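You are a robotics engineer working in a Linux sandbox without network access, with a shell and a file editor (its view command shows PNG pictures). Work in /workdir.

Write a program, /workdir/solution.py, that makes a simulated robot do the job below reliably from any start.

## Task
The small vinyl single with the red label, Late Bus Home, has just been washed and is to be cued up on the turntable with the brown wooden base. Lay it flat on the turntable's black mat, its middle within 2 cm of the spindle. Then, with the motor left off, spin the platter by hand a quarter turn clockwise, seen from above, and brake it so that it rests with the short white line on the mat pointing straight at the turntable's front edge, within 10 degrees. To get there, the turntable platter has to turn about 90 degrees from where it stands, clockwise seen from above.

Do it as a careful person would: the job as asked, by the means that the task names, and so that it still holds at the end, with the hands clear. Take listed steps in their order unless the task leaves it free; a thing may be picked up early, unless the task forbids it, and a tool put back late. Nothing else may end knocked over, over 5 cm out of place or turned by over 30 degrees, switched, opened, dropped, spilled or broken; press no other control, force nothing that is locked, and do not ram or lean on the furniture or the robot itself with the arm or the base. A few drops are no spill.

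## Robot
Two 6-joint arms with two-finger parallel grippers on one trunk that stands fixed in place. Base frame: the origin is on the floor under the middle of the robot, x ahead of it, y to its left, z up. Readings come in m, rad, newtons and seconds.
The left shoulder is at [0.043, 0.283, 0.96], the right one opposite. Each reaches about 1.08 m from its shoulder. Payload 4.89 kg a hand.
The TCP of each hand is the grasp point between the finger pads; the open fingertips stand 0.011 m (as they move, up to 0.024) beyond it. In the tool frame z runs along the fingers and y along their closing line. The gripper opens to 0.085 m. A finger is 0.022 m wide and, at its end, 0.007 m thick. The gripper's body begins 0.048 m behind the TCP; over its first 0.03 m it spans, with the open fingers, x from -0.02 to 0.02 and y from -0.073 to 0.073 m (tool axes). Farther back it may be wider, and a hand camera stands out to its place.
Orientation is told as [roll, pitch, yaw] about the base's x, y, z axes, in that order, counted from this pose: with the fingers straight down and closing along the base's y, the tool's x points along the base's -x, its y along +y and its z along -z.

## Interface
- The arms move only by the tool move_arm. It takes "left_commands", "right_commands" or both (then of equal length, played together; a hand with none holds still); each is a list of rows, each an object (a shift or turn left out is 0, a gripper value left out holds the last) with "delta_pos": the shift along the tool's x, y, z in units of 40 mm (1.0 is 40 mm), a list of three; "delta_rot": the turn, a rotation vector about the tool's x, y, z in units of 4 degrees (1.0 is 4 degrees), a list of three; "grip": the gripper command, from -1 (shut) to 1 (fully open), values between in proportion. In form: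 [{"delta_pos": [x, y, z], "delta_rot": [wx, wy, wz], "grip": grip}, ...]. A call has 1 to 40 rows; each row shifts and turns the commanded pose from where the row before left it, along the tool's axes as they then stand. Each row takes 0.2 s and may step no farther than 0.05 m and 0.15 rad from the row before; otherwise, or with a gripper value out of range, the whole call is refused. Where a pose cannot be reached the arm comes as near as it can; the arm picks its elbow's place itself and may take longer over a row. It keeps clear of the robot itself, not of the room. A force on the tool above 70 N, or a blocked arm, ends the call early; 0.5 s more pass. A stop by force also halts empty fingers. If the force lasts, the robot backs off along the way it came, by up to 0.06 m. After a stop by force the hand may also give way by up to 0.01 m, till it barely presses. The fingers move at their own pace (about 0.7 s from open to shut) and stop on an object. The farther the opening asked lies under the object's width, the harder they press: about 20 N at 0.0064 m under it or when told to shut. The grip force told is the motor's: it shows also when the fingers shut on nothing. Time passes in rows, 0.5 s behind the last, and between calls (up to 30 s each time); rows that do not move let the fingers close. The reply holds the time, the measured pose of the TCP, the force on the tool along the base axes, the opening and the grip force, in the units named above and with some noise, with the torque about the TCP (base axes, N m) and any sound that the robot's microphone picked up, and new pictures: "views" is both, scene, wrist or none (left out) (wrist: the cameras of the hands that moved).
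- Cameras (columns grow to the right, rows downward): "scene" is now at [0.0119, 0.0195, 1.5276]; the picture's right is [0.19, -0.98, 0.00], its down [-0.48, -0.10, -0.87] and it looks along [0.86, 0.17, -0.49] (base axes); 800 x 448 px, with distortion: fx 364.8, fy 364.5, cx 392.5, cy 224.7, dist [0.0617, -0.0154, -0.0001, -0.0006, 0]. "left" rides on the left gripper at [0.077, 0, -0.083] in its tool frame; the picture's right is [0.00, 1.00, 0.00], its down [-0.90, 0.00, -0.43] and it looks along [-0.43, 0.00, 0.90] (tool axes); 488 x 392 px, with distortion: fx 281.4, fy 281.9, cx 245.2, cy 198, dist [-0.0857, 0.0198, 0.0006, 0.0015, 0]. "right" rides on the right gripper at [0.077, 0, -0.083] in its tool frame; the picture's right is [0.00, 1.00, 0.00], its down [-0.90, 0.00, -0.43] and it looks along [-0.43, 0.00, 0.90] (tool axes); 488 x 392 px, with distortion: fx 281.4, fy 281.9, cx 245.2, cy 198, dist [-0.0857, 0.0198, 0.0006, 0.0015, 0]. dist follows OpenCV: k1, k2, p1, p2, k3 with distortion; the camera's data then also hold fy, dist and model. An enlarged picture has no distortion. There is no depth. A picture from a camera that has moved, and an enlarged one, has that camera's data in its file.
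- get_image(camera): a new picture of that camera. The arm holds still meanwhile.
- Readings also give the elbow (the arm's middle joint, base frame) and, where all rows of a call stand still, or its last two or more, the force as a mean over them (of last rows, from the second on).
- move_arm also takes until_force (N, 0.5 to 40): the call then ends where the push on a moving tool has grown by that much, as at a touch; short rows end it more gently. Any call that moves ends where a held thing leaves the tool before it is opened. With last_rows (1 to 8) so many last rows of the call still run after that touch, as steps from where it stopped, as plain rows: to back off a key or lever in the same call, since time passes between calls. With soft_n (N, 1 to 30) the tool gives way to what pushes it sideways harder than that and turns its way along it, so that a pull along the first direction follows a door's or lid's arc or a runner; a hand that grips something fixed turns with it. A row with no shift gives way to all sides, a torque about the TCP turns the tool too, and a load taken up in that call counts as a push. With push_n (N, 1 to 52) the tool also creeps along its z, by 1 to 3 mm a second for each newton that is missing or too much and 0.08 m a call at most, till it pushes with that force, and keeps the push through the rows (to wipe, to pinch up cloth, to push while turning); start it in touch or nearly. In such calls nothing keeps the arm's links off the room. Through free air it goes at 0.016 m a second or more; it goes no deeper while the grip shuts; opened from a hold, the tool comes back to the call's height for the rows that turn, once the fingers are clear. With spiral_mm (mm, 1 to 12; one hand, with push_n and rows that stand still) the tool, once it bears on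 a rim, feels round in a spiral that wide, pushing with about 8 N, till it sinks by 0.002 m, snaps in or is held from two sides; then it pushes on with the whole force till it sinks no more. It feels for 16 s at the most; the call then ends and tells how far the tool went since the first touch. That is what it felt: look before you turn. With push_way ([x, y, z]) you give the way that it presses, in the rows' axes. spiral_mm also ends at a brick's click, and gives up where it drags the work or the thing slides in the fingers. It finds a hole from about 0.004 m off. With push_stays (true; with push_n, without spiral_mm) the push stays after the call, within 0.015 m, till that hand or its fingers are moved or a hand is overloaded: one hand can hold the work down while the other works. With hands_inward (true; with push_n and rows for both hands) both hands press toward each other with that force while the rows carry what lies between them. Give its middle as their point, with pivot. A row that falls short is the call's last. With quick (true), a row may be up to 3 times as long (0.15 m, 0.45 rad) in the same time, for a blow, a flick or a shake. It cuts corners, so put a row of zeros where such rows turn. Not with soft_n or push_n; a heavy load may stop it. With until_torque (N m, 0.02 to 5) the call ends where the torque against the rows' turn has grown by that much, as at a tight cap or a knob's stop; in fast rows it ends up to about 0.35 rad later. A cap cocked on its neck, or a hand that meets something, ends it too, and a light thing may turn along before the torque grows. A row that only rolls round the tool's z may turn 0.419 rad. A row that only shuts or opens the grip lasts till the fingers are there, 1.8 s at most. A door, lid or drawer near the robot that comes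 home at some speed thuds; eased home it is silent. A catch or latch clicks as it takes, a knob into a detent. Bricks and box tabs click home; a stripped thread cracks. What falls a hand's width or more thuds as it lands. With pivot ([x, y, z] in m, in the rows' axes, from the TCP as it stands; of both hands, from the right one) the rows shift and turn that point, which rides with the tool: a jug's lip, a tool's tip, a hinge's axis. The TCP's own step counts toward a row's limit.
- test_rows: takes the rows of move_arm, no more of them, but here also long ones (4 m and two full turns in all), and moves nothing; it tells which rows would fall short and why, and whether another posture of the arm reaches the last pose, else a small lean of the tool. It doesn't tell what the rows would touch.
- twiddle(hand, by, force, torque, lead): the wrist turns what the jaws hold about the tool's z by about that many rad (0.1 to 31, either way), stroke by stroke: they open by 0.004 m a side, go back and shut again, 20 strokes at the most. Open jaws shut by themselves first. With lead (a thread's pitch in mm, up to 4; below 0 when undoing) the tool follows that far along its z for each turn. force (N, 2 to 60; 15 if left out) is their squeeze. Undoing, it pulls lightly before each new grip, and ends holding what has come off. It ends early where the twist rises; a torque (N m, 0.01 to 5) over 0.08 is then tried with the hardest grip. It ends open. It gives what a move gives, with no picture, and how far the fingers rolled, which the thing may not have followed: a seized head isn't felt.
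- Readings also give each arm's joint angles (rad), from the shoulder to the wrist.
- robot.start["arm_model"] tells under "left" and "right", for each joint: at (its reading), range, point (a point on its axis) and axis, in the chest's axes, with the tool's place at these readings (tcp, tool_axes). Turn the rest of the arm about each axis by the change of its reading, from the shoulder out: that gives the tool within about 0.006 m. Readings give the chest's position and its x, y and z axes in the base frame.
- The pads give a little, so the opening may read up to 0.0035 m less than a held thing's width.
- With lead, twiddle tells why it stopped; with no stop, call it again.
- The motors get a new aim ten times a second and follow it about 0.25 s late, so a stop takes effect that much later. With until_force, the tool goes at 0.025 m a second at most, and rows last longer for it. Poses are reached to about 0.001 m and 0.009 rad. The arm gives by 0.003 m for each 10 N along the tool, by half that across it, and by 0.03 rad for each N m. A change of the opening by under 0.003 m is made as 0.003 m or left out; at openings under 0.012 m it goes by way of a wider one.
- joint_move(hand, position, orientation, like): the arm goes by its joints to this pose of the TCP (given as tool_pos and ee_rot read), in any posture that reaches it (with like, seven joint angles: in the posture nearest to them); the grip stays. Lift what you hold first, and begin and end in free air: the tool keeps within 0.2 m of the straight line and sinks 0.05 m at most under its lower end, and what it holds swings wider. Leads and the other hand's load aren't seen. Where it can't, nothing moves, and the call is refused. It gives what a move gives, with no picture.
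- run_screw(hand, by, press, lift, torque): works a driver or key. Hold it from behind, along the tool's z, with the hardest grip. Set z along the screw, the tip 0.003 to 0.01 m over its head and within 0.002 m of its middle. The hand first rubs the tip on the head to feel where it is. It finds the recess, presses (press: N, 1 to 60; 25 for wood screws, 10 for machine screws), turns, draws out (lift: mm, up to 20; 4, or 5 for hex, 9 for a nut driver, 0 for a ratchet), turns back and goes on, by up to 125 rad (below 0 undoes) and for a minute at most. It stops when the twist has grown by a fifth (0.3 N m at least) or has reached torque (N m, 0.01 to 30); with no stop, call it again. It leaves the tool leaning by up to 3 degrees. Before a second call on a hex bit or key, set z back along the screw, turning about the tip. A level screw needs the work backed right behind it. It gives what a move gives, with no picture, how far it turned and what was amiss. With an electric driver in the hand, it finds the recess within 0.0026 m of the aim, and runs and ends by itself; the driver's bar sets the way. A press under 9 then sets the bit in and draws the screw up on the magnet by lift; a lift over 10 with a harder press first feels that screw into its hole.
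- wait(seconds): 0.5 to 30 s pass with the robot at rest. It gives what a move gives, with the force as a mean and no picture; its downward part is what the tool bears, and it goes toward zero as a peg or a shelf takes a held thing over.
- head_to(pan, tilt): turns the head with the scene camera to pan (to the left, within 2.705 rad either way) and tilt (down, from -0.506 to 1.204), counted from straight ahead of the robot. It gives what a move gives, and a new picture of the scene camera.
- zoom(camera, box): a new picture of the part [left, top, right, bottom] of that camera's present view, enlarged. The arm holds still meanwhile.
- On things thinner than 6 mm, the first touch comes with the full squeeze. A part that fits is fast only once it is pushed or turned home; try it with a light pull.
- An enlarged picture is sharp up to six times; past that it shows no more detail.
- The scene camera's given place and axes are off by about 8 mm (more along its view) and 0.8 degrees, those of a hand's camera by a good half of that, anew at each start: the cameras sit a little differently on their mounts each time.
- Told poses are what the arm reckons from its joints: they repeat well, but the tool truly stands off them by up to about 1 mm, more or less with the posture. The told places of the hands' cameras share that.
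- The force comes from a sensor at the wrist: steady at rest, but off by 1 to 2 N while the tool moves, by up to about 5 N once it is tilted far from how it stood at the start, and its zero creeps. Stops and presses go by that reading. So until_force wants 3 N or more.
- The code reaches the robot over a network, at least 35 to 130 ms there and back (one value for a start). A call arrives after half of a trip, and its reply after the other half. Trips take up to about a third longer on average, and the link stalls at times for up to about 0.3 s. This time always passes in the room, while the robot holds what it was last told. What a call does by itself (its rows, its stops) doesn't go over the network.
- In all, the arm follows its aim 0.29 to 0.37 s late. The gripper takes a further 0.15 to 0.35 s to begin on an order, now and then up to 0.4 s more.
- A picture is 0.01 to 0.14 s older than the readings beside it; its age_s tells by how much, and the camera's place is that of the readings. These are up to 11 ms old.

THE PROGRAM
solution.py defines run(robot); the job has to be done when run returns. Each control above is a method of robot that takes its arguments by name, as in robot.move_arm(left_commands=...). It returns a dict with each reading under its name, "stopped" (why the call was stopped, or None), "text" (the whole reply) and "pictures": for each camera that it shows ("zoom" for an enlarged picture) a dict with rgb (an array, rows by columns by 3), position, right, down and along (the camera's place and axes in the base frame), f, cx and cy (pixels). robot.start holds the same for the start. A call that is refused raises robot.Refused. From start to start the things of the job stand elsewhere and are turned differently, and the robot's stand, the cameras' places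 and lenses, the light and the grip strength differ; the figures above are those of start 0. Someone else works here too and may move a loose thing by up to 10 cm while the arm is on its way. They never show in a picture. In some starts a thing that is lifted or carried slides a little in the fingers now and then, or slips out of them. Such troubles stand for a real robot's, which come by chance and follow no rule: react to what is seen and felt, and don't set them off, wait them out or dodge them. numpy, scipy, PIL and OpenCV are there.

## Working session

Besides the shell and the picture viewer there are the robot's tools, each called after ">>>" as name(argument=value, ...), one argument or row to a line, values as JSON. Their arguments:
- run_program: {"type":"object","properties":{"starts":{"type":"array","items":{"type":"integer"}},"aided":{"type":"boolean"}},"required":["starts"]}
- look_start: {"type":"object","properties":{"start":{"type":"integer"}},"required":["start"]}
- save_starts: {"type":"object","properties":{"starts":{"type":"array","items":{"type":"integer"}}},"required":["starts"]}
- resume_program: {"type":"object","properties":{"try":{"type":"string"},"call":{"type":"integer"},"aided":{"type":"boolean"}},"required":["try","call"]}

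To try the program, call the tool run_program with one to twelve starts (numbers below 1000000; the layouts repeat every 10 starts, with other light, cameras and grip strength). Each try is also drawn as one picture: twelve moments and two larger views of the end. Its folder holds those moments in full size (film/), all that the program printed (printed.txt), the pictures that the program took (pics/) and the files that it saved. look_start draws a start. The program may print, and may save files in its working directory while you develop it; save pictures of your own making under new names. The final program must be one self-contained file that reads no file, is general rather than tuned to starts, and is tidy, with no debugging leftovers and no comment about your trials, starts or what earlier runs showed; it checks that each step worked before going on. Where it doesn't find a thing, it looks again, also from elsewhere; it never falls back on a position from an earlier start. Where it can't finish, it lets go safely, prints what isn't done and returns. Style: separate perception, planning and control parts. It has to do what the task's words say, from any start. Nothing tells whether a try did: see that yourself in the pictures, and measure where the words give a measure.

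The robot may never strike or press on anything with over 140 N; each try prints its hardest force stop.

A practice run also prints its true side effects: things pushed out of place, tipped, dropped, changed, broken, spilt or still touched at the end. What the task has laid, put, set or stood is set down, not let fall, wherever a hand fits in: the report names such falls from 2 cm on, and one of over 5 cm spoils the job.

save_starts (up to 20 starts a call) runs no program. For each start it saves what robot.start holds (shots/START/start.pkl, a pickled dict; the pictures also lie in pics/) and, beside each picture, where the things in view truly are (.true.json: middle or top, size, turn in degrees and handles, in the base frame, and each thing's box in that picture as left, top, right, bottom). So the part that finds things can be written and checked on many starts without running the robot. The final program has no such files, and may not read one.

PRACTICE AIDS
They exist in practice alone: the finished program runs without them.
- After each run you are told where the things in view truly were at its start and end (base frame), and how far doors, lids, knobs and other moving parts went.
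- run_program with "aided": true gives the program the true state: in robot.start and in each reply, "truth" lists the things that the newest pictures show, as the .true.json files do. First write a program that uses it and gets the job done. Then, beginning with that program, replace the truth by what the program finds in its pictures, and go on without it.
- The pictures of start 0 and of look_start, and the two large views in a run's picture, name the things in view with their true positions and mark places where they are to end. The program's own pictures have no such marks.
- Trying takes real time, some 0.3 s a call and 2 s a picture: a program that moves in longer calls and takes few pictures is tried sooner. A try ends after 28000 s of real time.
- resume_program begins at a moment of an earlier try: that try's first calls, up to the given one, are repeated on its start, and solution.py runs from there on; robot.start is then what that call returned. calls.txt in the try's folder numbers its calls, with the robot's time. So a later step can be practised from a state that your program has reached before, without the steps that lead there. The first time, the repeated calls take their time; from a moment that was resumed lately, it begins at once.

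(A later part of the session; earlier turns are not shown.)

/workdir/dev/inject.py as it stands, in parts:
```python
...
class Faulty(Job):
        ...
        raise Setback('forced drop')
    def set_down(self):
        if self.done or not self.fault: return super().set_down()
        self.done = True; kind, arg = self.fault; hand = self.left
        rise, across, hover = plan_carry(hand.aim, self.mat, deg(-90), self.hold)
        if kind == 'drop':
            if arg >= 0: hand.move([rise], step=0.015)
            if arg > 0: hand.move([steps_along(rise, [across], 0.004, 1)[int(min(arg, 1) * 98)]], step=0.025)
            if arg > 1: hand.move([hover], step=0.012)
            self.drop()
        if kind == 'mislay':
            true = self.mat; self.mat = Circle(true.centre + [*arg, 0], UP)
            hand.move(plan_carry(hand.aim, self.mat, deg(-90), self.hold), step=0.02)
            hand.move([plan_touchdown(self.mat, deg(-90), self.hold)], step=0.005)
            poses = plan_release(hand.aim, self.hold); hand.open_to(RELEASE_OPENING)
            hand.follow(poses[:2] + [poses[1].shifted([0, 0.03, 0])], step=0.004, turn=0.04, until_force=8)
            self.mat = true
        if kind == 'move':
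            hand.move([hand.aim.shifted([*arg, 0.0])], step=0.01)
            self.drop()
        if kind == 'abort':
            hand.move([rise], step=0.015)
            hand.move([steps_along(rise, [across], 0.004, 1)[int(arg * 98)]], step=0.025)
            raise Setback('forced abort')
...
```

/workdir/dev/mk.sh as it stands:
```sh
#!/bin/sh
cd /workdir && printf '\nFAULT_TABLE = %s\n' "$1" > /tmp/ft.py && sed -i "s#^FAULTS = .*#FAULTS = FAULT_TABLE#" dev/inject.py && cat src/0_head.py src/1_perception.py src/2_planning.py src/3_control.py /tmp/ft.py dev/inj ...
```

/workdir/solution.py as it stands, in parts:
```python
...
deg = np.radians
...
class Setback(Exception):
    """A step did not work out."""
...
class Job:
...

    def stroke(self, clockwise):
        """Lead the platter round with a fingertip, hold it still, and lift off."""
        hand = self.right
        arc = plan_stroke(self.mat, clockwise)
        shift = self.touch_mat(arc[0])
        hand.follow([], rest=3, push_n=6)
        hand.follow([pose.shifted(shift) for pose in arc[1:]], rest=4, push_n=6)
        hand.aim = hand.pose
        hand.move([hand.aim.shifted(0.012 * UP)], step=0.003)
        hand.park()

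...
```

>>> run_program(
  starts=[300,301,302,303,304,305,306,307,308,309],
)

```text
start 300: the program ran to its end; ended at 89 s after 56 calls; force stops 0; side effects: none; picture: runs/012_start300/film.png
truly, at the start (base frame, m): vinyl single middle [0.8, 0.22, 0.933], turned 180.0 degrees; turntable mat top [0.81, -0.18, 0.914], turned -90.0 degrees; turntable platter middle [0.81, -0.18, 0.906], turned to 0.0 degrees (shut 0.0, open 360.0); turntable speed switch middle [0.675, -0.32, 0.902], turned to -7.0 degrees (shut -7.0, open 7.0); washer vacuum switch middle [0.675, 0.25, 0.922], turned to -7.0 degrees (shut -7.0, open 7.0); washer motor switch middle [0.675, 0.31, 0.922], turned to -7.0 degrees (shut -7.0, open 7.0); fluid pump button middle [0.678, 0.19, 0.923], slid to -0.0 (shut 0.0, open 0.008); turntable motor switch middle [0.675, -0.04, 0.902], turned to -7.0 degrees (shut -7.0, open 7.0); duplicator rewind button middle [0.689, 0.41, 0.898], slid to -0.0 (shut 0.0, open 0.003); copy start button middle [0.689, 0.445, 0.898], slid to -0.0 (shut 0.0, open 0.003); washer platter middle [0.8, 0.22, 0.926], turned to 0.0 degrees (shut 0.0, open 360.0); record level knob middle [0.698, -0.545, 0.967], turned to 135.0 degrees (shut 0.0, open 270.0); tone arm middle [0.84, -0.38, 0.948], turned to 9.0 degrees (shut 0.0, open 9.0); velvet lip middle [0.768, 0.085, 0.937], slid to -0.0 (shut 0.0, open 0.003); record washer middle [0.78, 0.19, 0.905], turned -90.0 degrees; suction wand middle [0.819, 0.085, 0.947], turned to 0.0 degrees (shut 0.0, open 72.0)
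truly, at the end (base frame, m): vinyl single middle [0.809, -0.182, 0.915], turned 91.0 degrees; turntable mat top [0.81, -0.18, 0.914], turned -179.0 degrees; turntable platter middle [0.81, -0.18, 0.906], turned to 89.1 degrees (shut 0.0, open 360.0); record level knob middle [0.698, -0.545, 0.967], turned to 135.0 degrees (shut 0.0, open 270.0); copy start button middle [0.689, 0.445, 0.898], slid to -0.0 (shut 0.0, open 0.003); duplicator rewind button middle [0.689, 0.41, 0.898], slid to -0.0 (shut 0.0, open 0.003); tape machine rewind button middle [0.7, -0.665, 0.962], slid to -0.0 (shut 0.0, open 0.003); washer motor switch middle [0.675, 0.31, 0.922], turned to -7.0 degrees (shut -7.0, open 7.0); turntable speed switch middle [0.675, -0.32, 0.902], turned to -7.0 degrees (shut -7.0, open 7.0); duplicator power switch middle [0.687, 0.625, 0.9], turned to -7.0 degrees (shut -7.0, open 7.0); tape machine fast forward button middle [0.7, -0.711, 0.962], slid to -0.0 (shut 0.0, open 0.003); washer vacuum switch middle [0.675, 0.25, 0.922], turned to -7.0 degrees (shut -7.0, open 7.0); tape machine play button middle [0.7, -0.757, 0.962], slid to -0.0 (shut 0.0, open 0.003)
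truly, parts that move: turntable platter turns from 0 (shut) to 360 (open) degrees: 0 at the start, 0 to 89.2 on the way, 89.1 at the end; turntable speed switch turns from -7 (shut) to 7 (open) degrees: -7 at the start, -7 to -7 on the way, -7 at the end; washer vacuum switch turns from -7 (shut) to 7 (open) degrees: -7 at the start, -7 to -7 on the way, -7 at the end; washer motor switch turns from -7 (shut) to 7 (open) degrees: -7 at the start, -7 to -7 on the way, -7 at the end; fluid pump button slides from 0 (shut) to 8 (open) mm: -0 at the start, -0 to -0 on the way, -0 at the end; turntable motor switch turns from -7 (shut) to 7 (open) degrees: -7 at the start, -7 to -7 on the way, -7 at the end; duplicator rewind button slides from 0 (shut) to 3 (open) mm: -0 at the start, -0 to -0 on the way, -0 at the end; copy start button slides from 0 (shut) to 3 (open) mm: -0 at the start, -0 to -0 on the way, -0 at the end
Done: the single lies on the mat and the white line points at the front.

start 301: the program ran to its end; ended at 88 s after 55 calls; force stops 0; side effects: none; picture: runs/012_start301/film.png
truly, at the start (base frame, m): vinyl single middle [0.8, 0.17, 0.933], turned 180.0 degrees; turntable mat top [0.81, -0.23, 0.914], turned -90.0 degrees; turntable platter middle [0.81, -0.23, 0.906], turned to 0.0 degrees (shut 0.0, open 360.0); washer motor switch middle [0.675, 0.26, 0.922], turned to -7.0 degrees (shut -7.0, open 7.0); washer vacuum switch middle [0.675, 0.2, 0.922], turned to -7.0 degrees (shut -7.0, open 7.0); duplicator rewind button middle [0.689, 0.36, 0.898], slid to -0.0 (shut 0.0, open 0.003); fluid pump button middle [0.678, 0.14, 0.923], slid to -0.0 (shut 0.0, open 0.008); copy start button middle [0.689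, 0.395, 0.898], slid to -0.0 (shut 0.0, open 0.003); washer platter middle [0.8, 0.17, 0.926], turned to 0.0 degrees (shut 0.0, open 360.0); turntable speed switch middle [0.675, -0.37, 0.902], turned to -7.0 degrees (shut -7.0, open 7.0); record washer middle [0.78, 0.14, 0.905], turned -90.0 degrees; velvet lip middle [0.768, 0.035, 0.937], slid to -0.0 (shut 0.0, open 0.003); cassette duplicator middle [0.75, 0.47, 0.858], turned -90.0 degrees; turntable motor switch middle [0.675, -0.09, 0.902], turned to -7.0 degrees (shut -7.0, open 7.0); duplicator power switch middle [0.687, 0.575, 0.9], turned to -7.0 degrees (shut -7.0, open 7.0); suction wand middle [0.819, 0.035, 0.947], turned to 0.0 degrees (shut 0.0, open 72.0)
truly, at the end (base frame, m): vinyl single middle [0.811, -0.232, 0.915], turned 89.0 degrees; turntable mat top [0.81, -0.23, 0.914], turned 179.0 degrees; turntable platter middle [0.81, -0.23, 0.906], turned to 91.1 degrees (shut 0.0, open 360.0); record level knob middle [0.698, -0.595, 0.967], turned to 135.0 degrees (shut 0.0, open 270.0); turntable speed switch middle [0.675, -0.37, 0.902], turned to -7.0 degrees (shut -7.0, open 7.0); duplicator power switch middle [0.687, 0.575, 0.9], turned to -7.0 degrees (shut -7.0, open 7.0); copy start button middle [0.689, 0.395, 0.898], slid to -0.0 (shut 0.0, open 0.003); duplicator rewind button middle [0.689, 0.36, 0.898], slid to -0.0 (shut 0.0, open 0.003); tape machine rewind button middle [0.7, -0.715, 0.962], slid to -0.0 (shut 0.0, open 0.003); washer motor switch middle [0.675, 0.26, 0.922], turned to -7.0 degrees (shut -7.0, open 7.0); erase button middle [0.68, 0.69, 0.888], slid to -0.0 (shut 0.0, open 0.003); tape machine fast forward button middle [0.7, -0.761, 0.962], slid to -0.0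 (shut 0.0, open 0.003)
truly, parts that move: turntable platter turns from 0 (shut) to 360 (open) degrees: 0 at the start, -0.2 to 91.2 on the way, 91.1 at the end; washer motor switch turns from -7 (shut) to 7 (open) degrees: -7 at the start, -7 to -7 on the way, -7 at the end; washer vacuum switch turns from -7 (shut) to 7 (open) degrees: -7 at the start, -7 to -7 on the way, -7 at the end; duplicator rewind button slides from 0 (shut) to 3 (open) mm: -0 at the start, -0 to -0 on the way, -0 at the end; fluid pump button slides from 0 (shut) to 8 (open) mm: -0 at the start, -0 to -0 on the way, -0 at the end; copy start button slides from 0 (shut) to 3 (open) mm: -0 at the start, -0 to -0 on the way, -0 at the end; washer platter turns from 0 (shut) to 360 (open) degrees: 0 at the start, 0 to 0.1 on the way, 0.1 at the end; turntable speed switch turns from -7 (shut) to 7 (open) degrees: -7 at the start, -7 to -7 on the way, -7 at the end
Done: the single lies on the mat and the white line points at the front.

start 302: the program ran to its end; ended at 90 s after 55 calls; force stops 0; side effects: none; picture: runs/012_start302/film.png
truly, at the start (base frame, m): vinyl single middle [0.8, 0.22, 0.933], turned 180.0 degrees; turntable mat top [0.81, -0.18, 0.914], turned -90.0 degrees; turntable platter middle [0.81, -0.18, 0.906], turned to 0.0 degrees (shut 0.0, open 360.0); washer motor switch middle [0.675, 0.31, 0.922], turned to -7.0 degrees (shut -7.0, open 7.0); washer vacuum switch middle [0.675, 0.25, 0.922], turned to -7.0 degrees (shut -7.0, open 7.0); turntable speed switch middle [0.675, -0.32, 0.902], turned to -7.0 degrees (shut -7.0, open 7.0); fluid pump button middle [0.678, 0.19, 0.923], slid to -0.0 (shut 0.0, open 0.008); duplicator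 rewind button middle [0.689, 0.41, 0.898], slid to -0.0 (shut 0.0, open 0.003); turntable motor switch middle [0.675, -0.04, 0.902], turned to -7.0 degrees (shut -7.0, open 7.0); copy start button middle [0.689, 0.445, 0.898], slid to -0.0 (shut 0.0, open 0.003); washer platter middle [0.8, 0.22, 0.926], turned to 0.0 degrees (shut 0.0, open 360.0); tone arm middle [0.84, -0.38, 0.948], turned to 9.0 degrees (shut 0.0, open 9.0); record washer middle [0.78, 0.19, 0.905], turned -90.0 degrees; velvet lip middle [0.768, 0.085, 0.937], slid to -0.0 (shut 0.0, open 0.003); cassette duplicator middle [0.75, 0.52, 0.858], turned -90.0 degrees; record level knob middle [0.698, -0.545, 0.967], turned to 135.0 degrees (shut 0.0, open 270.0)
truly, at the end (base frame, m): vinyl single middle [0.81, -0.181, 0.915], turned 91.0 degrees; turntable mat top [0.81, -0.18, 0.914], turned -179.0 degrees; turntable platter middle [0.81, -0.18, 0.906], turned to 88.7 degrees (shut 0.0, open 360.0); record level knob middle [0.698, -0.545, 0.967], turned to 135.0 degrees (shut 0.0, open 270.0); copy start button middle [0.689, 0.445, 0.898], slid to -0.0 (shut 0.0, open 0.003); duplicator rewind button middle [0.689, 0.41, 0.898], slid to -0.0 (shut 0.0, open 0.003); tape machine rewind button middle [0.7, -0.665, 0.962], slid to -0.0 (shut 0.0, open 0.003); washer motor switch middle [0.675, 0.31, 0.922], turned to -7.0 degrees (shut -7.0, open 7.0); turntable speed switch middle [0.675, -0.32, 0.902], turned to -7.0 degrees (shut -7.0, open 7.0); duplicator power switch middle [0.687, 0.625, 0.9], turned to -7.0 degrees (shut -7.0, open 7.0); tape machine fast forward button middle [0.7, -0.711, 0.962], slid to -0.0 (shut 0.0, open 0.003); washer vacuum switch middle [0.675, 0.25, 0.922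], turned to -7.0 degrees (shut -7.0, open 7.0); tape machine play button middle [0.7, -0.757, 0.962], slid to -0.0 (shut 0.0, open 0.003)
truly, parts that move: turntable platter turns from 0 (shut) to 360 (open) degrees: 0 at the start, -0.1 to 89.1 on the way, 88.7 at the end; washer motor switch turns from -7 (shut) to 7 (open) degrees: -7 at the start, -7 to -7 on the way, -7 at the end; washer vacuum switch turns from -7 (shut) to 7 (open) degrees: -7 at the start, -7 to -7 on the way, -7 at the end; turntable speed switch turns from -7 (shut) to 7 (open) degrees: -7 at the start, -7 to -7 on the way, -7 at the end; fluid pump button slides from 0 (shut) to 8 (open) mm: -0 at the start, -0 to -0 on the way, -0 at the end; duplicator rewind button slides from 0 (shut) to 3 (open) mm: -0 at the start, -0 to -0 on the way, -0 at the end; turntable motor switch turns from -7 (shut) to 7 (open) degrees: -7 at the start, -7 to -7 on the way, -7 at the end; copy start button slides from 0 (shut) to 3 (open) mm: -0 at the start, -0 to -0 on the way, -0 at the end
Done: the single lies on the mat and the white line points at the front.

start 303: the program ran to its end; ended at 90 s after 55 calls; force stops 0; side effects: none; picture: runs/012_start303/film.png
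truly, at the start (base frame, m): vinyl single middle [0.8, 0.22, 0.933], turned -180.0 degrees; turntable mat top [0.81, -0.18, 0.914], turned -90.0 degrees; turntable platter middle [0.81, -0.18, 0.906], turned to 0.0 degrees (shut 0.0, open 360.0); fluid pump button middle [0.678, 0.19, 0.923], slid to -0.0 (shut 0.0, open 0.008); washer vacuum switch middle [0.675, 0.25, 0.922], turned to -7.0 degrees (shut -7.0, open 7.0); washer motor switch middle [0.675, 0.31, 0.922], turned to -7.0 degrees (shut -7.0, open 7.0); velvet lip middle [0.768, 0.085, 0.937], slid to -0.0 (shut 0.0, open 0.003); washer platter middle [0.8, 0.22, 0.926], turned to 0.0 degrees (shut 0.0, open 360.0); duplicator rewind button middle [0.689, 0.41, 0.898], slid to -0.0 (shut 0.0, open 0.003); turntable motor switch middle [0.675, -0.04, 0.902], turned to -7.0 degrees (shut -7.0, open 7.0); suction wand middle [0.819, 0.085, 0.947], turned to 0.0 degrees (shut 0.0, open 72.0); record washer middle [0.78, 0.19, 0.905], turned -90.0 degrees; copy start button middle [0.689, 0.445, 0.898], slid to -0.0 (shut 0.0, open 0.003); turntable speed switch middle [0.675, -0.32, 0.902], turned to -7.0 degrees (shut -7.0, open 7.0)
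truly, at the end (base frame, m): vinyl single middle [0.809, -0.182, 0.915], turned 90.0 degrees; turntable mat top [0.81, -0.18, 0.914], turned -180.0 degrees; turntable platter middle [0.81, -0.18, 0.906], turned to 89.9 degrees (shut 0.0, open 360.0); record level knob middle [0.698, -0.545, 0.967], turned to 135.0 degrees (shut 0.0, open 270.0); copy start button middle [0.689, 0.445, 0.898], slid to -0.0 (shut 0.0, open 0.003); duplicator rewind button middle [0.689, 0.41, 0.898], slid to -0.0 (shut 0.0, open 0.003); tape machine rewind button middle [0.7, -0.665, 0.962], slid to -0.0 (shut 0.0, open 0.003); washer motor switch middle [0.675, 0.31, 0.922], turned to -7.0 degrees (shut -7.0, open 7.0); turntable speed switch middle [0.675, -0.32, 0.902], turned to -7.0 degrees (shut -7.0, open 7.0); duplicator power switch middle [0.687, 0.625, 0.9], turned to -7.0 degrees (shut -7.0, open 7.0); tape machine fast forward button middle [0.7, -0.711, 0.962], slid to -0.0 (shut 0.0, open 0.003); washer vacuum switch middle [0.675, 0.25, 0.922], turned to -7.0 degrees (shut -7.0, open 7.0); tape machine play button middle [0.7, -0.757, 0.962], slid to -0.0 (shut 0.0, open 0.003)
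truly, parts that move: turntable platter turns from 0 (shut) to 360 (open) degrees: 0 at the start, -0.1 to 90.1 on the way, 89.9 at the end; fluid pump button slides from 0 (shut) to 8 (open) mm: -0 at the start, -0 to -0 on the way, -0 at the end; washer vacuum switch turns from -7 (shut) to 7 (open) degrees: -7 at the start, -7 to -7 on the way, -7 at the end; washer motor switch turns from -7 (shut) to 7 (open) degrees: -7 at the start, -7 to -7 on the way, -7 at the end; velvet lip slides from 0 (shut) to 3 (open) mm: -0 at the start, -0 to -0 on the way, -0 at the end; washer platter turns from 0 (shut) to 360 (open) degrees: 0 at the start, 0 to 0 on the way, 0 at the end; duplicator rewind button slides from 0 (shut) to 3 (open) mm: -0 at the start, -0 to -0 on the way, -0 at the end; turntable motor switch turns from -7 (shut) to 7 (open) degrees: -7 at the start, -7 to -7 on the way, -7 at the end
Done: the single lies on the mat and the white line points at the front.

start 304: the program ran to its end; ended at 87 s after 55 calls; force stops 0; side effects: none; picture: runs/012_start304/film.png
truly, at the start (base frame, m): vinyl single middle [0.8, 0.22, 0.933], turned 180.0 degrees; turntable mat top [0.81, -0.18, 0.914], turned -90.0 degrees; turntable platter middle [0.81, -0.18, 0.906], turned to 0.0 degrees (shut 0.0, open 360.0); washer motor switch middle [0.675, 0.31, 0.922], turned to -7.0 degrees (shut -7.0, open 7.0); washer vacuum switch middle [0.675, 0.25, 0.922], turned to -7.0 degrees (shut -7.0, open 7.0); fluid pump button middle [0.678, 0.19, 0.923], slid to -0.0 (shut 0.0, open 0.008); duplicator rewind button middle [0.689, 0.41, 0.898], slid to -0.0 (shut 0.0, open 0.003); turntable speed switch middle [0.675, -0.32,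 0.902], turned to -7.0 degrees (shut -7.0, open 7.0); copy start button middle [0.689, 0.445, 0.898], slid to -0.0 (shut 0.0, open 0.003); turntable motor switch middle [0.675, -0.04, 0.902], turned to -7.0 degrees (shut -7.0, open 7.0); washer platter middle [0.8, 0.22, 0.926], turned to 0.0 degrees (shut 0.0, open 360.0); record washer middle [0.78, 0.19, 0.905], turned -90.0 degrees; velvet lip middle [0.768, 0.085, 0.937], slid to -0.0 (shut 0.0, open 0.003); suction wand middle [0.819, 0.085, 0.947], turned to 0.0 degrees (shut 0.0, open 72.0); cassette duplicator middle [0.75, 0.52, 0.858], turned -90.0 degrees; tone arm middle [0.84, -0.38, 0.948], turned to 9.0 degrees (shut 0.0, open 9.0)
truly, at the end (base frame, m): vinyl single middle [0.81, -0.182, 0.915], turned 91.0 degrees; turntable mat top [0.81, -0.18, 0.914], turned -178.0 degrees; turntable platter middle [0.81, -0.18, 0.906], turned to 88.2 degrees (shut 0.0, open 360.0); record level knob middle [0.698, -0.545, 0.967], turned to 135.0 degrees (shut 0.0, open 270.0); copy start button middle [0.689, 0.445, 0.898], slid to -0.0 (shut 0.0, open 0.003); tape machine rewind button middle [0.7, -0.665, 0.962], slid to -0.0 (shut 0.0, open 0.003); duplicator rewind button middle [0.689, 0.41, 0.898], slid to -0.0 (shut 0.0, open 0.003); washer motor switch middle [0.675, 0.31, 0.922], turned to -7.0 degrees (shut -7.0, open 7.0); turntable speed switch middle [0.675, -0.32, 0.902], turned to -7.0 degrees (shut -7.0, open 7.0); duplicator power switch middle [0.687, 0.625, 0.9], turned to -7.0 degrees (shut -7.0, open 7.0); tape machine fast forward button middle [0.7, -0.711, 0.962], slid to -0.0 (shut 0.0, open 0.003); washer vacuum switch middle [0.675, 0.25, 0.922], turned to -7.0 degrees (shut -7.0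, open 7.0); tape machine play button middle [0.7, -0.757, 0.962], slid to -0.0 (shut 0.0, open 0.003)
truly, parts that move: turntable platter turns from 0 (shut) to 360 (open) degrees: 0 at the start, -0.1 to 88.4 on the way, 88.2 at the end; washer motor switch turns from -7 (shut) to 7 (open) degrees: -7 at the start, -7 to -7 on the way, -7 at the end; washer vacuum switch turns from -7 (shut) to 7 (open) degrees: -7 at the start, -7 to -7 on the way, -7 at the end; fluid pump button slides from 0 (shut) to 8 (open) mm: -0 at the start, -0 to -0 on the way, -0 at the end; duplicator rewind button slides from 0 (shut) to 3 (open) mm: -0 at the start, -0 to -0 on the way, -0 at the end; turntable speed switch turns from -7 (shut) to 7 (open) degrees: -7 at the start, -7 to -7 on the way, -7 at the end; copy start button slides from 0 (shut) to 3 (open) mm: -0 at the start, -0 to -0 on the way, -0 at the end; turntable motor switch turns from -7 (shut) to 7 (open) degrees: -7 at the start, -7 to -7 on the way, -7 at the end
Done: the single lies on the mat and the white line points at the front.

start 305: the program ran to its end; ended at 86 s after 55 calls; force stops 0; side effects: none; picture: runs/012_start305/film.png
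truly, at the start (base frame, m): vinyl single middle [0.8, 0.22, 0.933], turned 180.0 degrees; turntable mat top [0.81, -0.18, 0.914], turned -90.0 degrees; turntable platter middle [0.81, -0.18, 0.906], turned to 0.0 degrees (shut 0.0, open 360.0); fluid pump button middle [0.678, 0.19, 0.923], slid to -0.0 (shut 0.0, open 0.008); washer vacuum switch middle [0.675, 0.25, 0.922], turned to -7.0 degrees (shut -7.0, open 7.0); washer motor switch middle [0.675, 0.31, 0.922], turned to -7.0 degrees (shut -7.0, open 7.0); velvet lip middle [0.768, 0.085, 0.937], slid to -0.0 (shut 0.0, open 0.003); turntable speed switch middle [0.675, -0.32, 0.902], turned to -7.0 degrees (shut -7.0, open 7.0); washer platter middle [0.8, 0.22, 0.926], turned to 0.0 degrees (shut 0.0, open 360.0); turntable motor switch middle [0.675, -0.04, 0.902], turned to -7.0 degrees (shut -7.0, open 7.0); duplicator rewind button middle [0.689, 0.41, 0.898], slid to -0.0 (shut 0.0, open 0.003); suction wand middle [0.819, 0.085, 0.947], turned to 0.0 degrees (shut 0.0, open 72.0); record washer middle [0.78, 0.19, 0.905], turned -90.0 degrees; copy start button middle [0.689, 0.445, 0.898], slid to -0.0 (shut 0.0, open 0.003); tone arm middle [0.84, -0.38, 0.948], turned to 9.0 degrees (shut 0.0, open 9.0); record level knob middle [0.698, -0.545, 0.967], turned to 135.0 degrees (shut 0.0, open 270.0)
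truly, at the end (base frame, m): vinyl single middle [0.81, -0.182, 0.915], turned 90.0 degrees; turntable mat top [0.81, -0.18, 0.914], turned -180.0 degrees; turntable platter middle [0.81, -0.18, 0.906], turned to 89.6 degrees (shut 0.0, open 360.0); record level knob middle [0.698, -0.545, 0.967], turned to 135.0 degrees (shut 0.0, open 270.0); copy start button middle [0.689, 0.445, 0.898], slid to -0.0 (shut 0.0, open 0.003); duplicator rewind button middle [0.689, 0.41, 0.898], slid to -0.0 (shut 0.0, open 0.003); tape machine rewind button middle [0.7, -0.665, 0.962], slid to -0.0 (shut 0.0, open 0.003); washer motor switch middle [0.675, 0.31, 0.922], turned to -7.0 degrees (shut -7.0, open 7.0); turntable speed switch middle [0.675, -0.32, 0.902], turned to -7.0 degrees (shut -7.0, open 7.0); duplicator power switch middle [0.687, 0.625, 0.9], turned to -7.0 degrees (shut -7.0, open 7.0); tape machine fast forward button middle [0.7, -0.711, 0.962], slid to -0.0 (shut 0.0, open 0.003); washer vacuum switch middle [0.675, 0.25, 0.922], turned to -7.0 degrees (shut -7.0, open 7.0); tape machine play button middle [0.7, -0.757, 0.962], slid to -0.0 (shut 0.0, open 0.003)
truly, parts that move: turntable platter turns from 0 (shut) to 360 (open) degrees: 0 at the start, 0 to 89.7 on the way, 89.6 at the end; fluid pump button slides from 0 (shut) to 8 (open) mm: -0 at the start, -0 to -0 on the way, -0 at the end; washer vacuum switch turns from -7 (shut) to 7 (open) degrees: -7 at the start, -7 to -7 on the way, -7 at the end; washer motor switch turns from -7 (shut) to 7 (open) degrees: -7 at the start, -7 to -7 on the way, -7 at the end; velvet lip slides from 0 (shut) to 3 (open) mm: -0 at the start, -0 to -0 on the way, -0 at the end; turntable speed switch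 turns from -7 (shut) to 7 (open) degrees: -7 at the start, -7 to -7 on the way, -7 at the end; washer platter turns from 0 (shut) to 360 (open) degrees: 0 at the start, 0 to 0.1 on the way, 0.1 at the end; turntable motor switch turns from -7 (shut) to 7 (open) degrees: -7 at the start, -7 to -7 on the way, -7 at the end
Done: the single lies on the mat and the white line points at the front.

start 306: the program ran to its end; ended at 87 s after 55 calls; force stops 0; side effects: none; picture: runs/012_start306/film.png
truly, at the start (base frame, m): vinyl single middle [0.8, 0.22, 0.933], turned 180.0 degrees; turntable mat top [0.81, -0.18, 0.914], turned -90.0 degrees; turntable platter middle [0.81, -0.18, 0.906], turned to 0.0 degrees (shut 0.0, open 360.0); turntable speed switch middle [0.675, -0.32, 0.902], turned to -7.0 degrees (shut -7.0, open 7.0); washer vacuum switch middle [0.675, 0.25, 0.922], turned to -7.0 degrees (shut -7.0, open 7.0); turntable motor switch middle [0.675, -0.04, 0.902], turned to -7.0 degrees (shut -7.0, open 7.0); washer motor switch middle [0.675, 0.31, 0.922], turned to -7.0 degrees (shut -7.0, open 7.0); fluid pump button middle [0.678, 0.19, 0.923], slid to -0.0 (shut 0.0, open 0.008); duplicator rewind button middle [0.689, 0.41, 0.898], slid to -0.0 (shut 0.0, open 0.003); washer platter middle [0.8, 0.22, 0.926], turned to 0.0 degrees (shut 0.0, open 360.0); velvet lip middle [0.768, 0.085, 0.937], slid to -0.0 (shut 0.0, open 0.003); copy start button middle [0.689, 0.445, 0.898], slid to -0.0 (shut 0.0, open 0.003); tone arm middle [0.84, -0.38, 0.948], turned to 9.0 degrees (shut 0.0, open 9.0); record washer middle [0.78, 0.19, 0.905], turned -90.0 degrees; suction wand middle [0.819, 0.085, 0.947], turned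 to 0.0 degrees (shut 0.0, open 72.0); record level knob middle [0.698, -0.545, 0.967], turned to 135.0 degrees (shut 0.0, open 270.0)
truly, at the end (base frame, m): vinyl single middle [0.811, -0.182, 0.915], turned 90.0 degrees; turntable mat top [0.81, -0.18, 0.914], turned 180.0 degrees; turntable platter middle [0.81, -0.18, 0.906], turned to 90.4 degrees (shut 0.0, open 360.0); record level knob middle [0.698, -0.545, 0.967], turned to 135.0 degrees (shut 0.0, open 270.0); copy start button middle [0.689, 0.445, 0.898], slid to -0.0 (shut 0.0, open 0.003); tape machine rewind button middle [0.7, -0.665, 0.962], slid to -0.0 (shut 0.0, open 0.003); duplicator rewind button middle [0.689, 0.41, 0.898], slid to -0.0 (shut 0.0, open 0.003); washer motor switch middle [0.675, 0.31, 0.922], turned to -7.0 degrees (shut -7.0, open 7.0); turntable speed switch middle [0.675, -0.32, 0.902], turned to -7.0 degrees (shut -7.0, open 7.0); duplicator power switch middle [0.687, 0.625, 0.9], turned to -7.0 degrees (shut -7.0, open 7.0); tape machine fast forward button middle [0.7, -0.711, 0.962], slid to -0.0 (shut 0.0, open 0.003); washer vacuum switch middle [0.675, 0.25, 0.922], turned to -7.0 degrees (shut -7.0, open 7.0); tape machine play button middle [0.7, -0.757, 0.962], slid to -0.0 (shut 0.0, open 0.003)
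truly, parts that move: turntable platter turns from 0 (shut) to 360 (open) degrees: 0 at the start, -0.1 to 90.5 on the way, 90.4 at the end; turntable speed switch turns from -7 (shut) to 7 (open) degrees: -7 at the start, -7 to -7 on the way, -7 at the end; washer vacuum switch turns from -7 (shut) to 7 (open) degrees: -7 at the start, -7 to -7 on the way, -7 at the end; turntable motor switch turns from -7 (shut) to 7 (open) degrees: -7 at the start, -7 to -7 on the way, -7 at the end; washer motor switch turns from -7 (shut) to 7 (open) degrees: -7 at the start, -7 to -7 on the way, -7 at the end; fluid pump button slides from 0 (shut) to 8 (open) mm: -0 at the start, -0 to -0 on the way, -0 at the end; duplicator rewind button slides from 0 (shut) to 3 (open) mm: -0 at the start, -0 to -0 on the way, -0 at the end; washer platter turns from 0 (shut) to 360 (open) degrees: 0 at the start, 0 to 0.1 on the way, 0.1 at the end
Done: the single lies on the mat and the white line points at the front.

start 307: the program ran to its end; ended at 87 s after 55 calls; force stops 0; side effects: none; picture: runs/012_start307/film.png
truly, at the start (base frame, m): vinyl single middle [0.8, 0.17, 0.933], turned 180.0 degrees; turntable mat top [0.81, -0.23, 0.914], turned -90.0 degrees; turntable platter middle [0.81, -0.23, 0.906], turned to 0.0 degrees (shut 0.0, open 360.0); washer vacuum switch middle [0.675, 0.2, 0.922], turned to -7.0 degrees (shut -7.0, open 7.0); washer motor switch middle [0.675, 0.26, 0.922], turned to -7.0 degrees (shut -7.0, open 7.0); fluid pump button middle [0.678, 0.14, 0.923], slid to -0.0 (shut 0.0, open 0.008); duplicator rewind button middle [0.689, 0.36, 0.898], slid to -0.0 (shut 0.0, open 0.003); copy start button middle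 [0.689, 0.395, 0.898], slid to -0.0 (shut 0.0, open 0.003); washer platter middle [0.8, 0.17, 0.926], turned to 0.0 degrees (shut 0.0, open 360.0); velvet lip middle [0.768, 0.035, 0.937], slid to -0.0 (shut 0.0, open 0.003); turntable speed switch middle [0.675, -0.37, 0.902], turned to -7.0 degrees (shut -7.0, open 7.0); record washer middle [0.78, 0.14, 0.905], turned -90.0 degrees; suction wand middle [0.819, 0.035, 0.947], turned to 0.0 degrees (shut 0.0, open 72.0); turntable motor switch middle [0.675, -0.09, 0.902], turned to -7.0 degrees (shut -7.0, open 7.0)
truly, at the end (base frame, m): vinyl single middle [0.81, -0.232, 0.915], turned 90.0 degrees; turntable mat top [0.81, -0.23, 0.914], turned -180.0 degrees; turntable platter middle [0.81, -0.23, 0.906], turned to 89.6 degrees (shut 0.0, open 360.0); record level knob middle [0.698, -0.595, 0.967], turned to 135.0 degrees (shut 0.0, open 270.0); turntable speed switch middle [0.675, -0.37, 0.902], turned to -7.0 degrees (shut -7.0, open 7.0); duplicator power switch middle [0.687, 0.575, 0.9], turned to -7.0 degrees (shut -7.0, open 7.0); copy start button middle [0.689, 0.395, 0.898], slid to -0.0 (shut 0.0, open 0.003); duplicator rewind button middle [0.689, 0.36, 0.898], slid to -0.0 (shut 0.0, open 0.003); tape machine rewind button middle [0.7, -0.715, 0.962], slid to -0.0 (shut 0.0, open 0.003); washer motor switch middle [0.675, 0.26, 0.922], turned to -7.0 degrees (shut -7.0, open 7.0); erase button middle [0.68, 0.69, 0.888], slid to -0.0 (shut 0.0, open 0.003); tape machine fast forward button middle [0.7, -0.761, 0.962], slid to -0.0 (shut 0.0, open 0.003)
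truly, parts that move: turntable platter turns from 0 (shut) to 360 (open) degrees: 0 at the start, -0.1 to 89.6 on the way, 89.6 at the end; washer vacuum switch turns from -7 (shut) to 7 (open) degrees: -7 at the start, -7 to -7 on the way, -7 at the end; washer motor switch turns from -7 (shut) to 7 (open) degrees: -7 at the start, -7 to -7 on the way, -7 at the end; fluid pump button slides from 0 (shut) to 8 (open) mm: -0 at the start, -0 to -0 on the way, -0 at the end; duplicator rewind button slides from 0 (shut) to 3 (open) mm: -0 at the start, -0 to -0 on the way, -0 at the end; copy start button slides from 0 (shut) to 3 (open) mm: -0 at the start, -0 to -0 on the way, -0 at the end; washer platter turns from 0 (shut) to 360 (open) degrees: 0 at the start, 0 to 0 on the way, -0 at the end; velvet lip slides from 0 (shut) to 3 (open) mm: -0 at the start, -0 to -0 on the way, -0 at the end
Done: the single lies on the mat and the white line points at the front.

start 308: the program ran to its end; ended at 89 s after 55 calls; force stops 0; side effects: none; picture: runs/012_start308/film.png
truly, at the start (base frame, m): vinyl single middle [0.85, 0.17, 0.933], turned 180.0 degrees; turntable mat top [0.86, -0.23, 0.914], turned -90.0 degrees; turntable platter middle [0.86, -0.23, 0.906], turned to 0.0 degrees (shut 0.0, open 360.0); washer vacuum switch middle [0.725, 0.2, 0.922], turned to -7.0 degrees (shut -7.0, open 7.0); washer motor switch middle [0.725, 0.26, 0.922], turned to -7.0 degrees (shut -7.0, open 7.0); fluid pump button middle [0.728, 0.14, 0.923], slid to -0.0 (shut 0.0, open 0.008); turntable motor switch middle [0.725, -0.09, 0.902], turned to -7.0 degrees (shut -7.0, open 7.0); turntable speed switch middle [0.725, -0.37, 0.902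], turned to -7.0 degrees (shut -7.0, open 7.0); duplicator rewind button middle [0.739, 0.36, 0.898], slid to -0.0 (shut 0.0, open 0.003); copy start button middle [0.739, 0.395, 0.898], slid to -0.0 (shut 0.0, open 0.003); washer platter middle [0.85, 0.17, 0.926], turned to 0.0 degrees (shut 0.0, open 360.0); velvet lip middle [0.818, 0.035, 0.937], slid to -0.0 (shut 0.0, open 0.003); record washer middle [0.83, 0.14, 0.905], turned -90.0 degrees; suction wand middle [0.869, 0.035, 0.947], turned to 0.0 degrees (shut 0.0, open 72.0)
truly, at the end (base frame, m): vinyl single middle [0.86, -0.233, 0.915], turned 91.0 degrees; turntable mat top [0.86, -0.23, 0.914], turned -179.0 degrees; turntable platter middle [0.86, -0.23, 0.906], turned to 89.0 degrees (shut 0.0, open 360.0); record level knob middle [0.748, -0.595, 0.967], turned to 135.0 degrees (shut 0.0, open 270.0); turntable speed switch middle [0.725, -0.37, 0.902], turned to -7.0 degrees (shut -7.0, open 7.0); duplicator power switch middle [0.737, 0.575, 0.9], turned to -7.0 degrees (shut -7.0, open 7.0); copy start button middle [0.739, 0.395, 0.898], slid to -0.0 (shut 0.0, open 0.003); duplicator rewind button middle [0.739, 0.36, 0.898], slid to -0.0 (shut 0.0, open 0.003); washer motor switch middle [0.725, 0.26, 0.922], turned to -7.0 degrees (shut -7.0, open 7.0); tape machine rewind button middle [0.75, -0.715, 0.962], slid to -0.0 (shut 0.0, open 0.003)
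truly, parts that move: turntable platter turns from 0 (shut) to 360 (open) degrees: 0 at the start, 0 to 89.1 on the way, 89 at the end; washer vacuum switch turns from -7 (shut) to 7 (open) degrees: -7 at the start, -7 to -7 on the way, -7 at the end; washer motor switch turns from -7 (shut) to 7 (open) degrees: -7 at the start, -7 to -7 on the way, -7 at the end; fluid pump button slides from 0 (shut) to 8 (open) mm: -0 at the start, -0 to -0 on the way, -0 at the end; turntable motor switch turns from -7 (shut) to 7 (open) degrees: -7 at the start, -7 to -7 on the way, -7 at the end; turntable speed switch turns from -7 (shut) to 7 (open) degrees: -7 at the start, -7 to -7 on the way, -7 at the end; duplicator rewind button slides from 0 (shut) to 3 (open) mm: -0 at the start, -0 to -0 on the way, -0 at the end; copy start button slides from 0 (shut) to 3 (open) mm: -0 at the start, -0 to -0 on the way, -0 at the end
Done: the single lies on the mat and the white line points at the front.

start 309: the program ran to its end; ended at 85 s after 56 calls; force stops 0; side effects: none; picture: runs/012_start309/film.png
truly, at the start (base frame, m): vinyl single middle [0.85, 0.17, 0.933], turned 180.0 degrees; turntable mat top [0.86, -0.23, 0.914], turned -90.0 degrees; turntable platter middle [0.86, -0.23, 0.906], turned to 0.0 degrees (shut 0.0, open 360.0); duplicator power switch middle [0.737, 0.575, 0.9], turned to -7.0 degrees (shut -7.0, open 7.0); turntable speed switch middle [0.725, -0.37, 0.902], turned to -7.0 degrees (shut -7.0, open 7.0); erase button middle [0.73, 0.69, 0.888], slid to -0.0 (shut 0.0, open 0.003); turntable motor switch middle [0.725, -0.09, 0.902], turned to -7.0 degrees (shut -7.0, open 7.0)
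truly, at the end (base frame, m): vinyl single middle [0.861, -0.232, 0.915], turned 91.0 degrees; turntable mat top [0.86, -0.23, 0.914], turned -178.0 degrees; turntable platter middle [0.86, -0.23, 0.906], turned to 88.5 degrees (shut 0.0, open 360.0); record level knob middle [0.748, -0.595, 0.967], turned to 135.0 degrees (shut 0.0, open 270.0); turntable speed switch middle [0.725, -0.37, 0.902], turned to -7.0 degrees (shut -7.0, open 7.0); duplicator power switch middle [0.737, 0.575, 0.9], turned to -7.0 degrees (shut -7.0, open 7.0); copy start button middle [0.739, 0.395, 0.898], slid to -0.0 (shut 0.0, open 0.003); duplicator rewind button middle [0.739, 0.36, 0.898], slid to -0.0 (shut 0.0, open 0.003); tape machine rewind button middle [0.75, -0.715, 0.962], slid to -0.0 (shut 0.0, open 0.003); washer motor switch middle [0.725, 0.26, 0.922], turned to -7.0 degrees (shut -7.0, open 7.0)
truly, parts that move: turntable platter turns from 0 (shut) to 360 (open) degrees: 0 at the start, -0.2 to 88.5 on the way, 88.5 at the end; duplicator power switch turns from -7 (shut) to 7 (open) degrees: -7 at the start, -7 to -7 on the way, -7 at the end; turntable speed switch turns from -7 (shut) to 7 (open) degrees: -7 at the start, -7 to -7 on the way, -7 at the end; erase button slides from 0 (shut) to 3 (open) mm: -0 at the start, -0 to -0 on the way, -0 at the end; turntable motor switch turns from -7 (shut) to 7 (open) degrees: -7 at the start, -7 to -7 on the way, -7 at the end; copy start button slides from 0 (shut) to 3 (open) mm: -0 at the start, -0 to -0 on the way, -0 at the end; duplicator rewind button slides from 0 (shut) to 3 (open) mm: -0 at the start, -0 to -0 on the way, -0 at the end; washer motor switch turns from -7 (shut) to 7 (open) degrees: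 -7 at the start, -7 to -7 on the way, -7 at the end
Done: the single lies on the mat and the white line points at the front.
```

```bash
cd /workdir && cmp solution.py dev/v2_solution.py && echo same && for d in runs/012_*; do echo $d: $(cat $d/printed.txt); done
```

```text
same
runs/012_start300: Done: the single lies on the mat and the white line points at the front.
runs/012_start301: Done: the single lies on the mat and the white line points at the front.
runs/012_start302: Done: the single lies on the mat and the white line points at the front.
runs/012_start303: Done: the single lies on the mat and the white line points at the front.
runs/012_start304: Done: the single lies on the mat and the white line points at the front.
runs/012_start305: Done: the single lies on the mat and the white line points at the front.
runs/012_start306: Done: the single lies on the mat and the white line points at the front.
runs/012_start307: Done: the single lies on the mat and the white line points at the front.
runs/012_start308: Done: the single lies on the mat and the white line points at the front.
runs/012_start309: Done: the single lies on the mat and the white line points at the front.
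```

View /workdir/runs/012_start309/film.png

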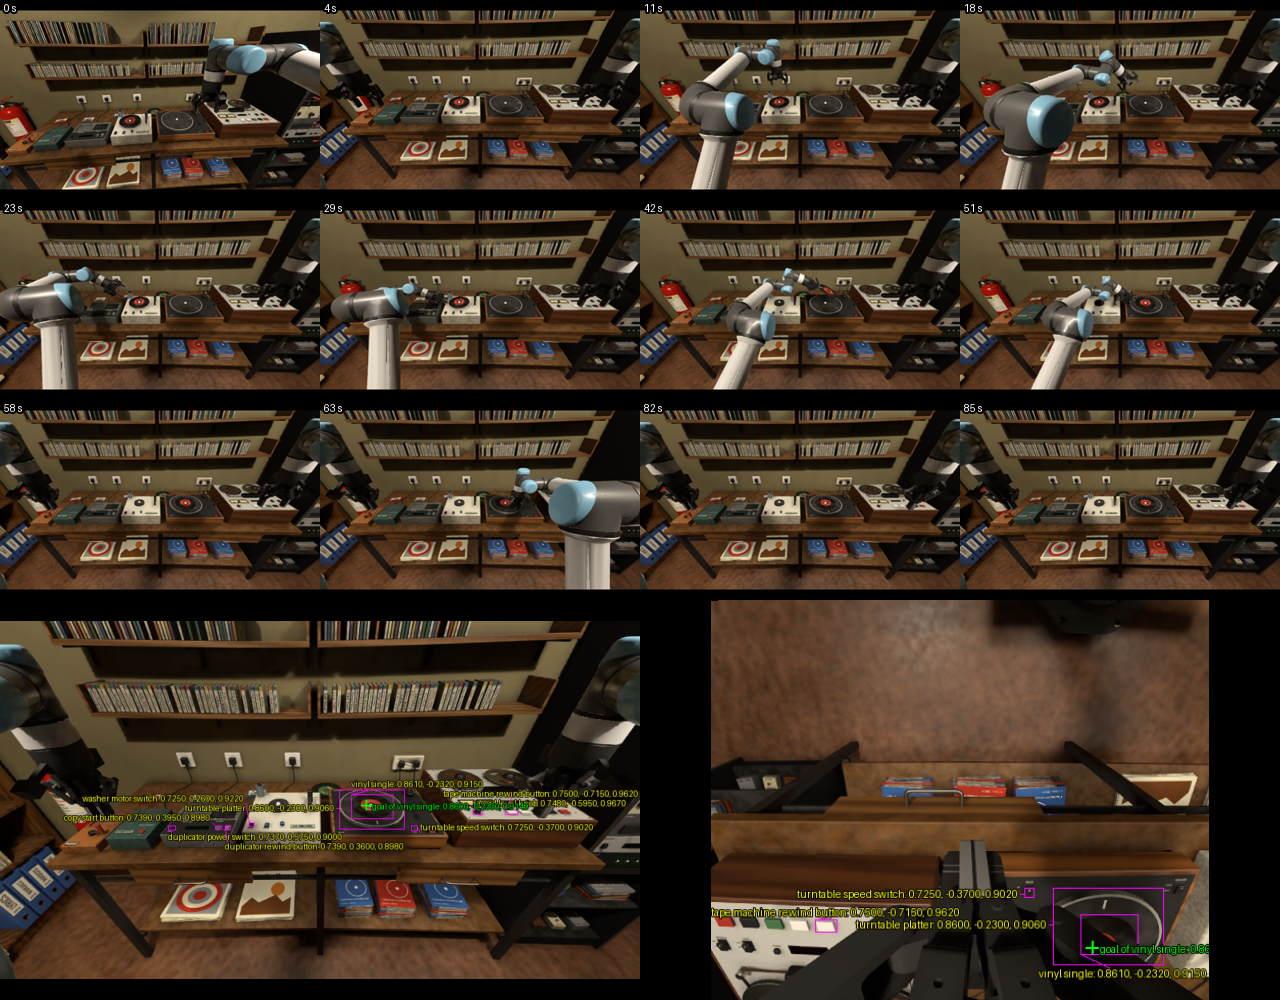

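```bash
cd /workdir && python3 - <<'EOF'
s = open('dev/inject.py').read()
s = s.replace("""    def set_down(self):
        if self.done or not self.fault: return super().set_down()
""", """    def stroke(self, clockwise):
        if self.fault and self.fault[0] == 'stroke' and not self.done:
            self.done = True; clockwise = clockwise + deg(self.fault[1])
        return super().stroke(clockwise)
    def set_down(self):
        if self.done and self.fault[0] == 'giveup': raise Setback('forced give-up')
        if self.done or not self.fault or self.fault[0] == 'stroke': return super().set_down()
""")
s = s.replace("if kind == 'abort':", "if kind in ('abort', 'giveup'):")
open('dev/inject.py', 'w').write(s)
EOF
sh dev/mk.sh "{400:('abort',0.5),401:('giveup',0.0),402:('giveup',0.55),403:('stroke',-20),404:('stroke',15),405:('move',(-0.05,0.0)),406:('move',(0.03,0.04)),407:('move',(-0.02,-0.05))}" && tail -5 solution.py
```

```text
    return p
_run, Job = run, Faulty
def run(robot):
    print('FAULT', Faulty.fault)
    spy = Spy(robot); _run(spy)
```

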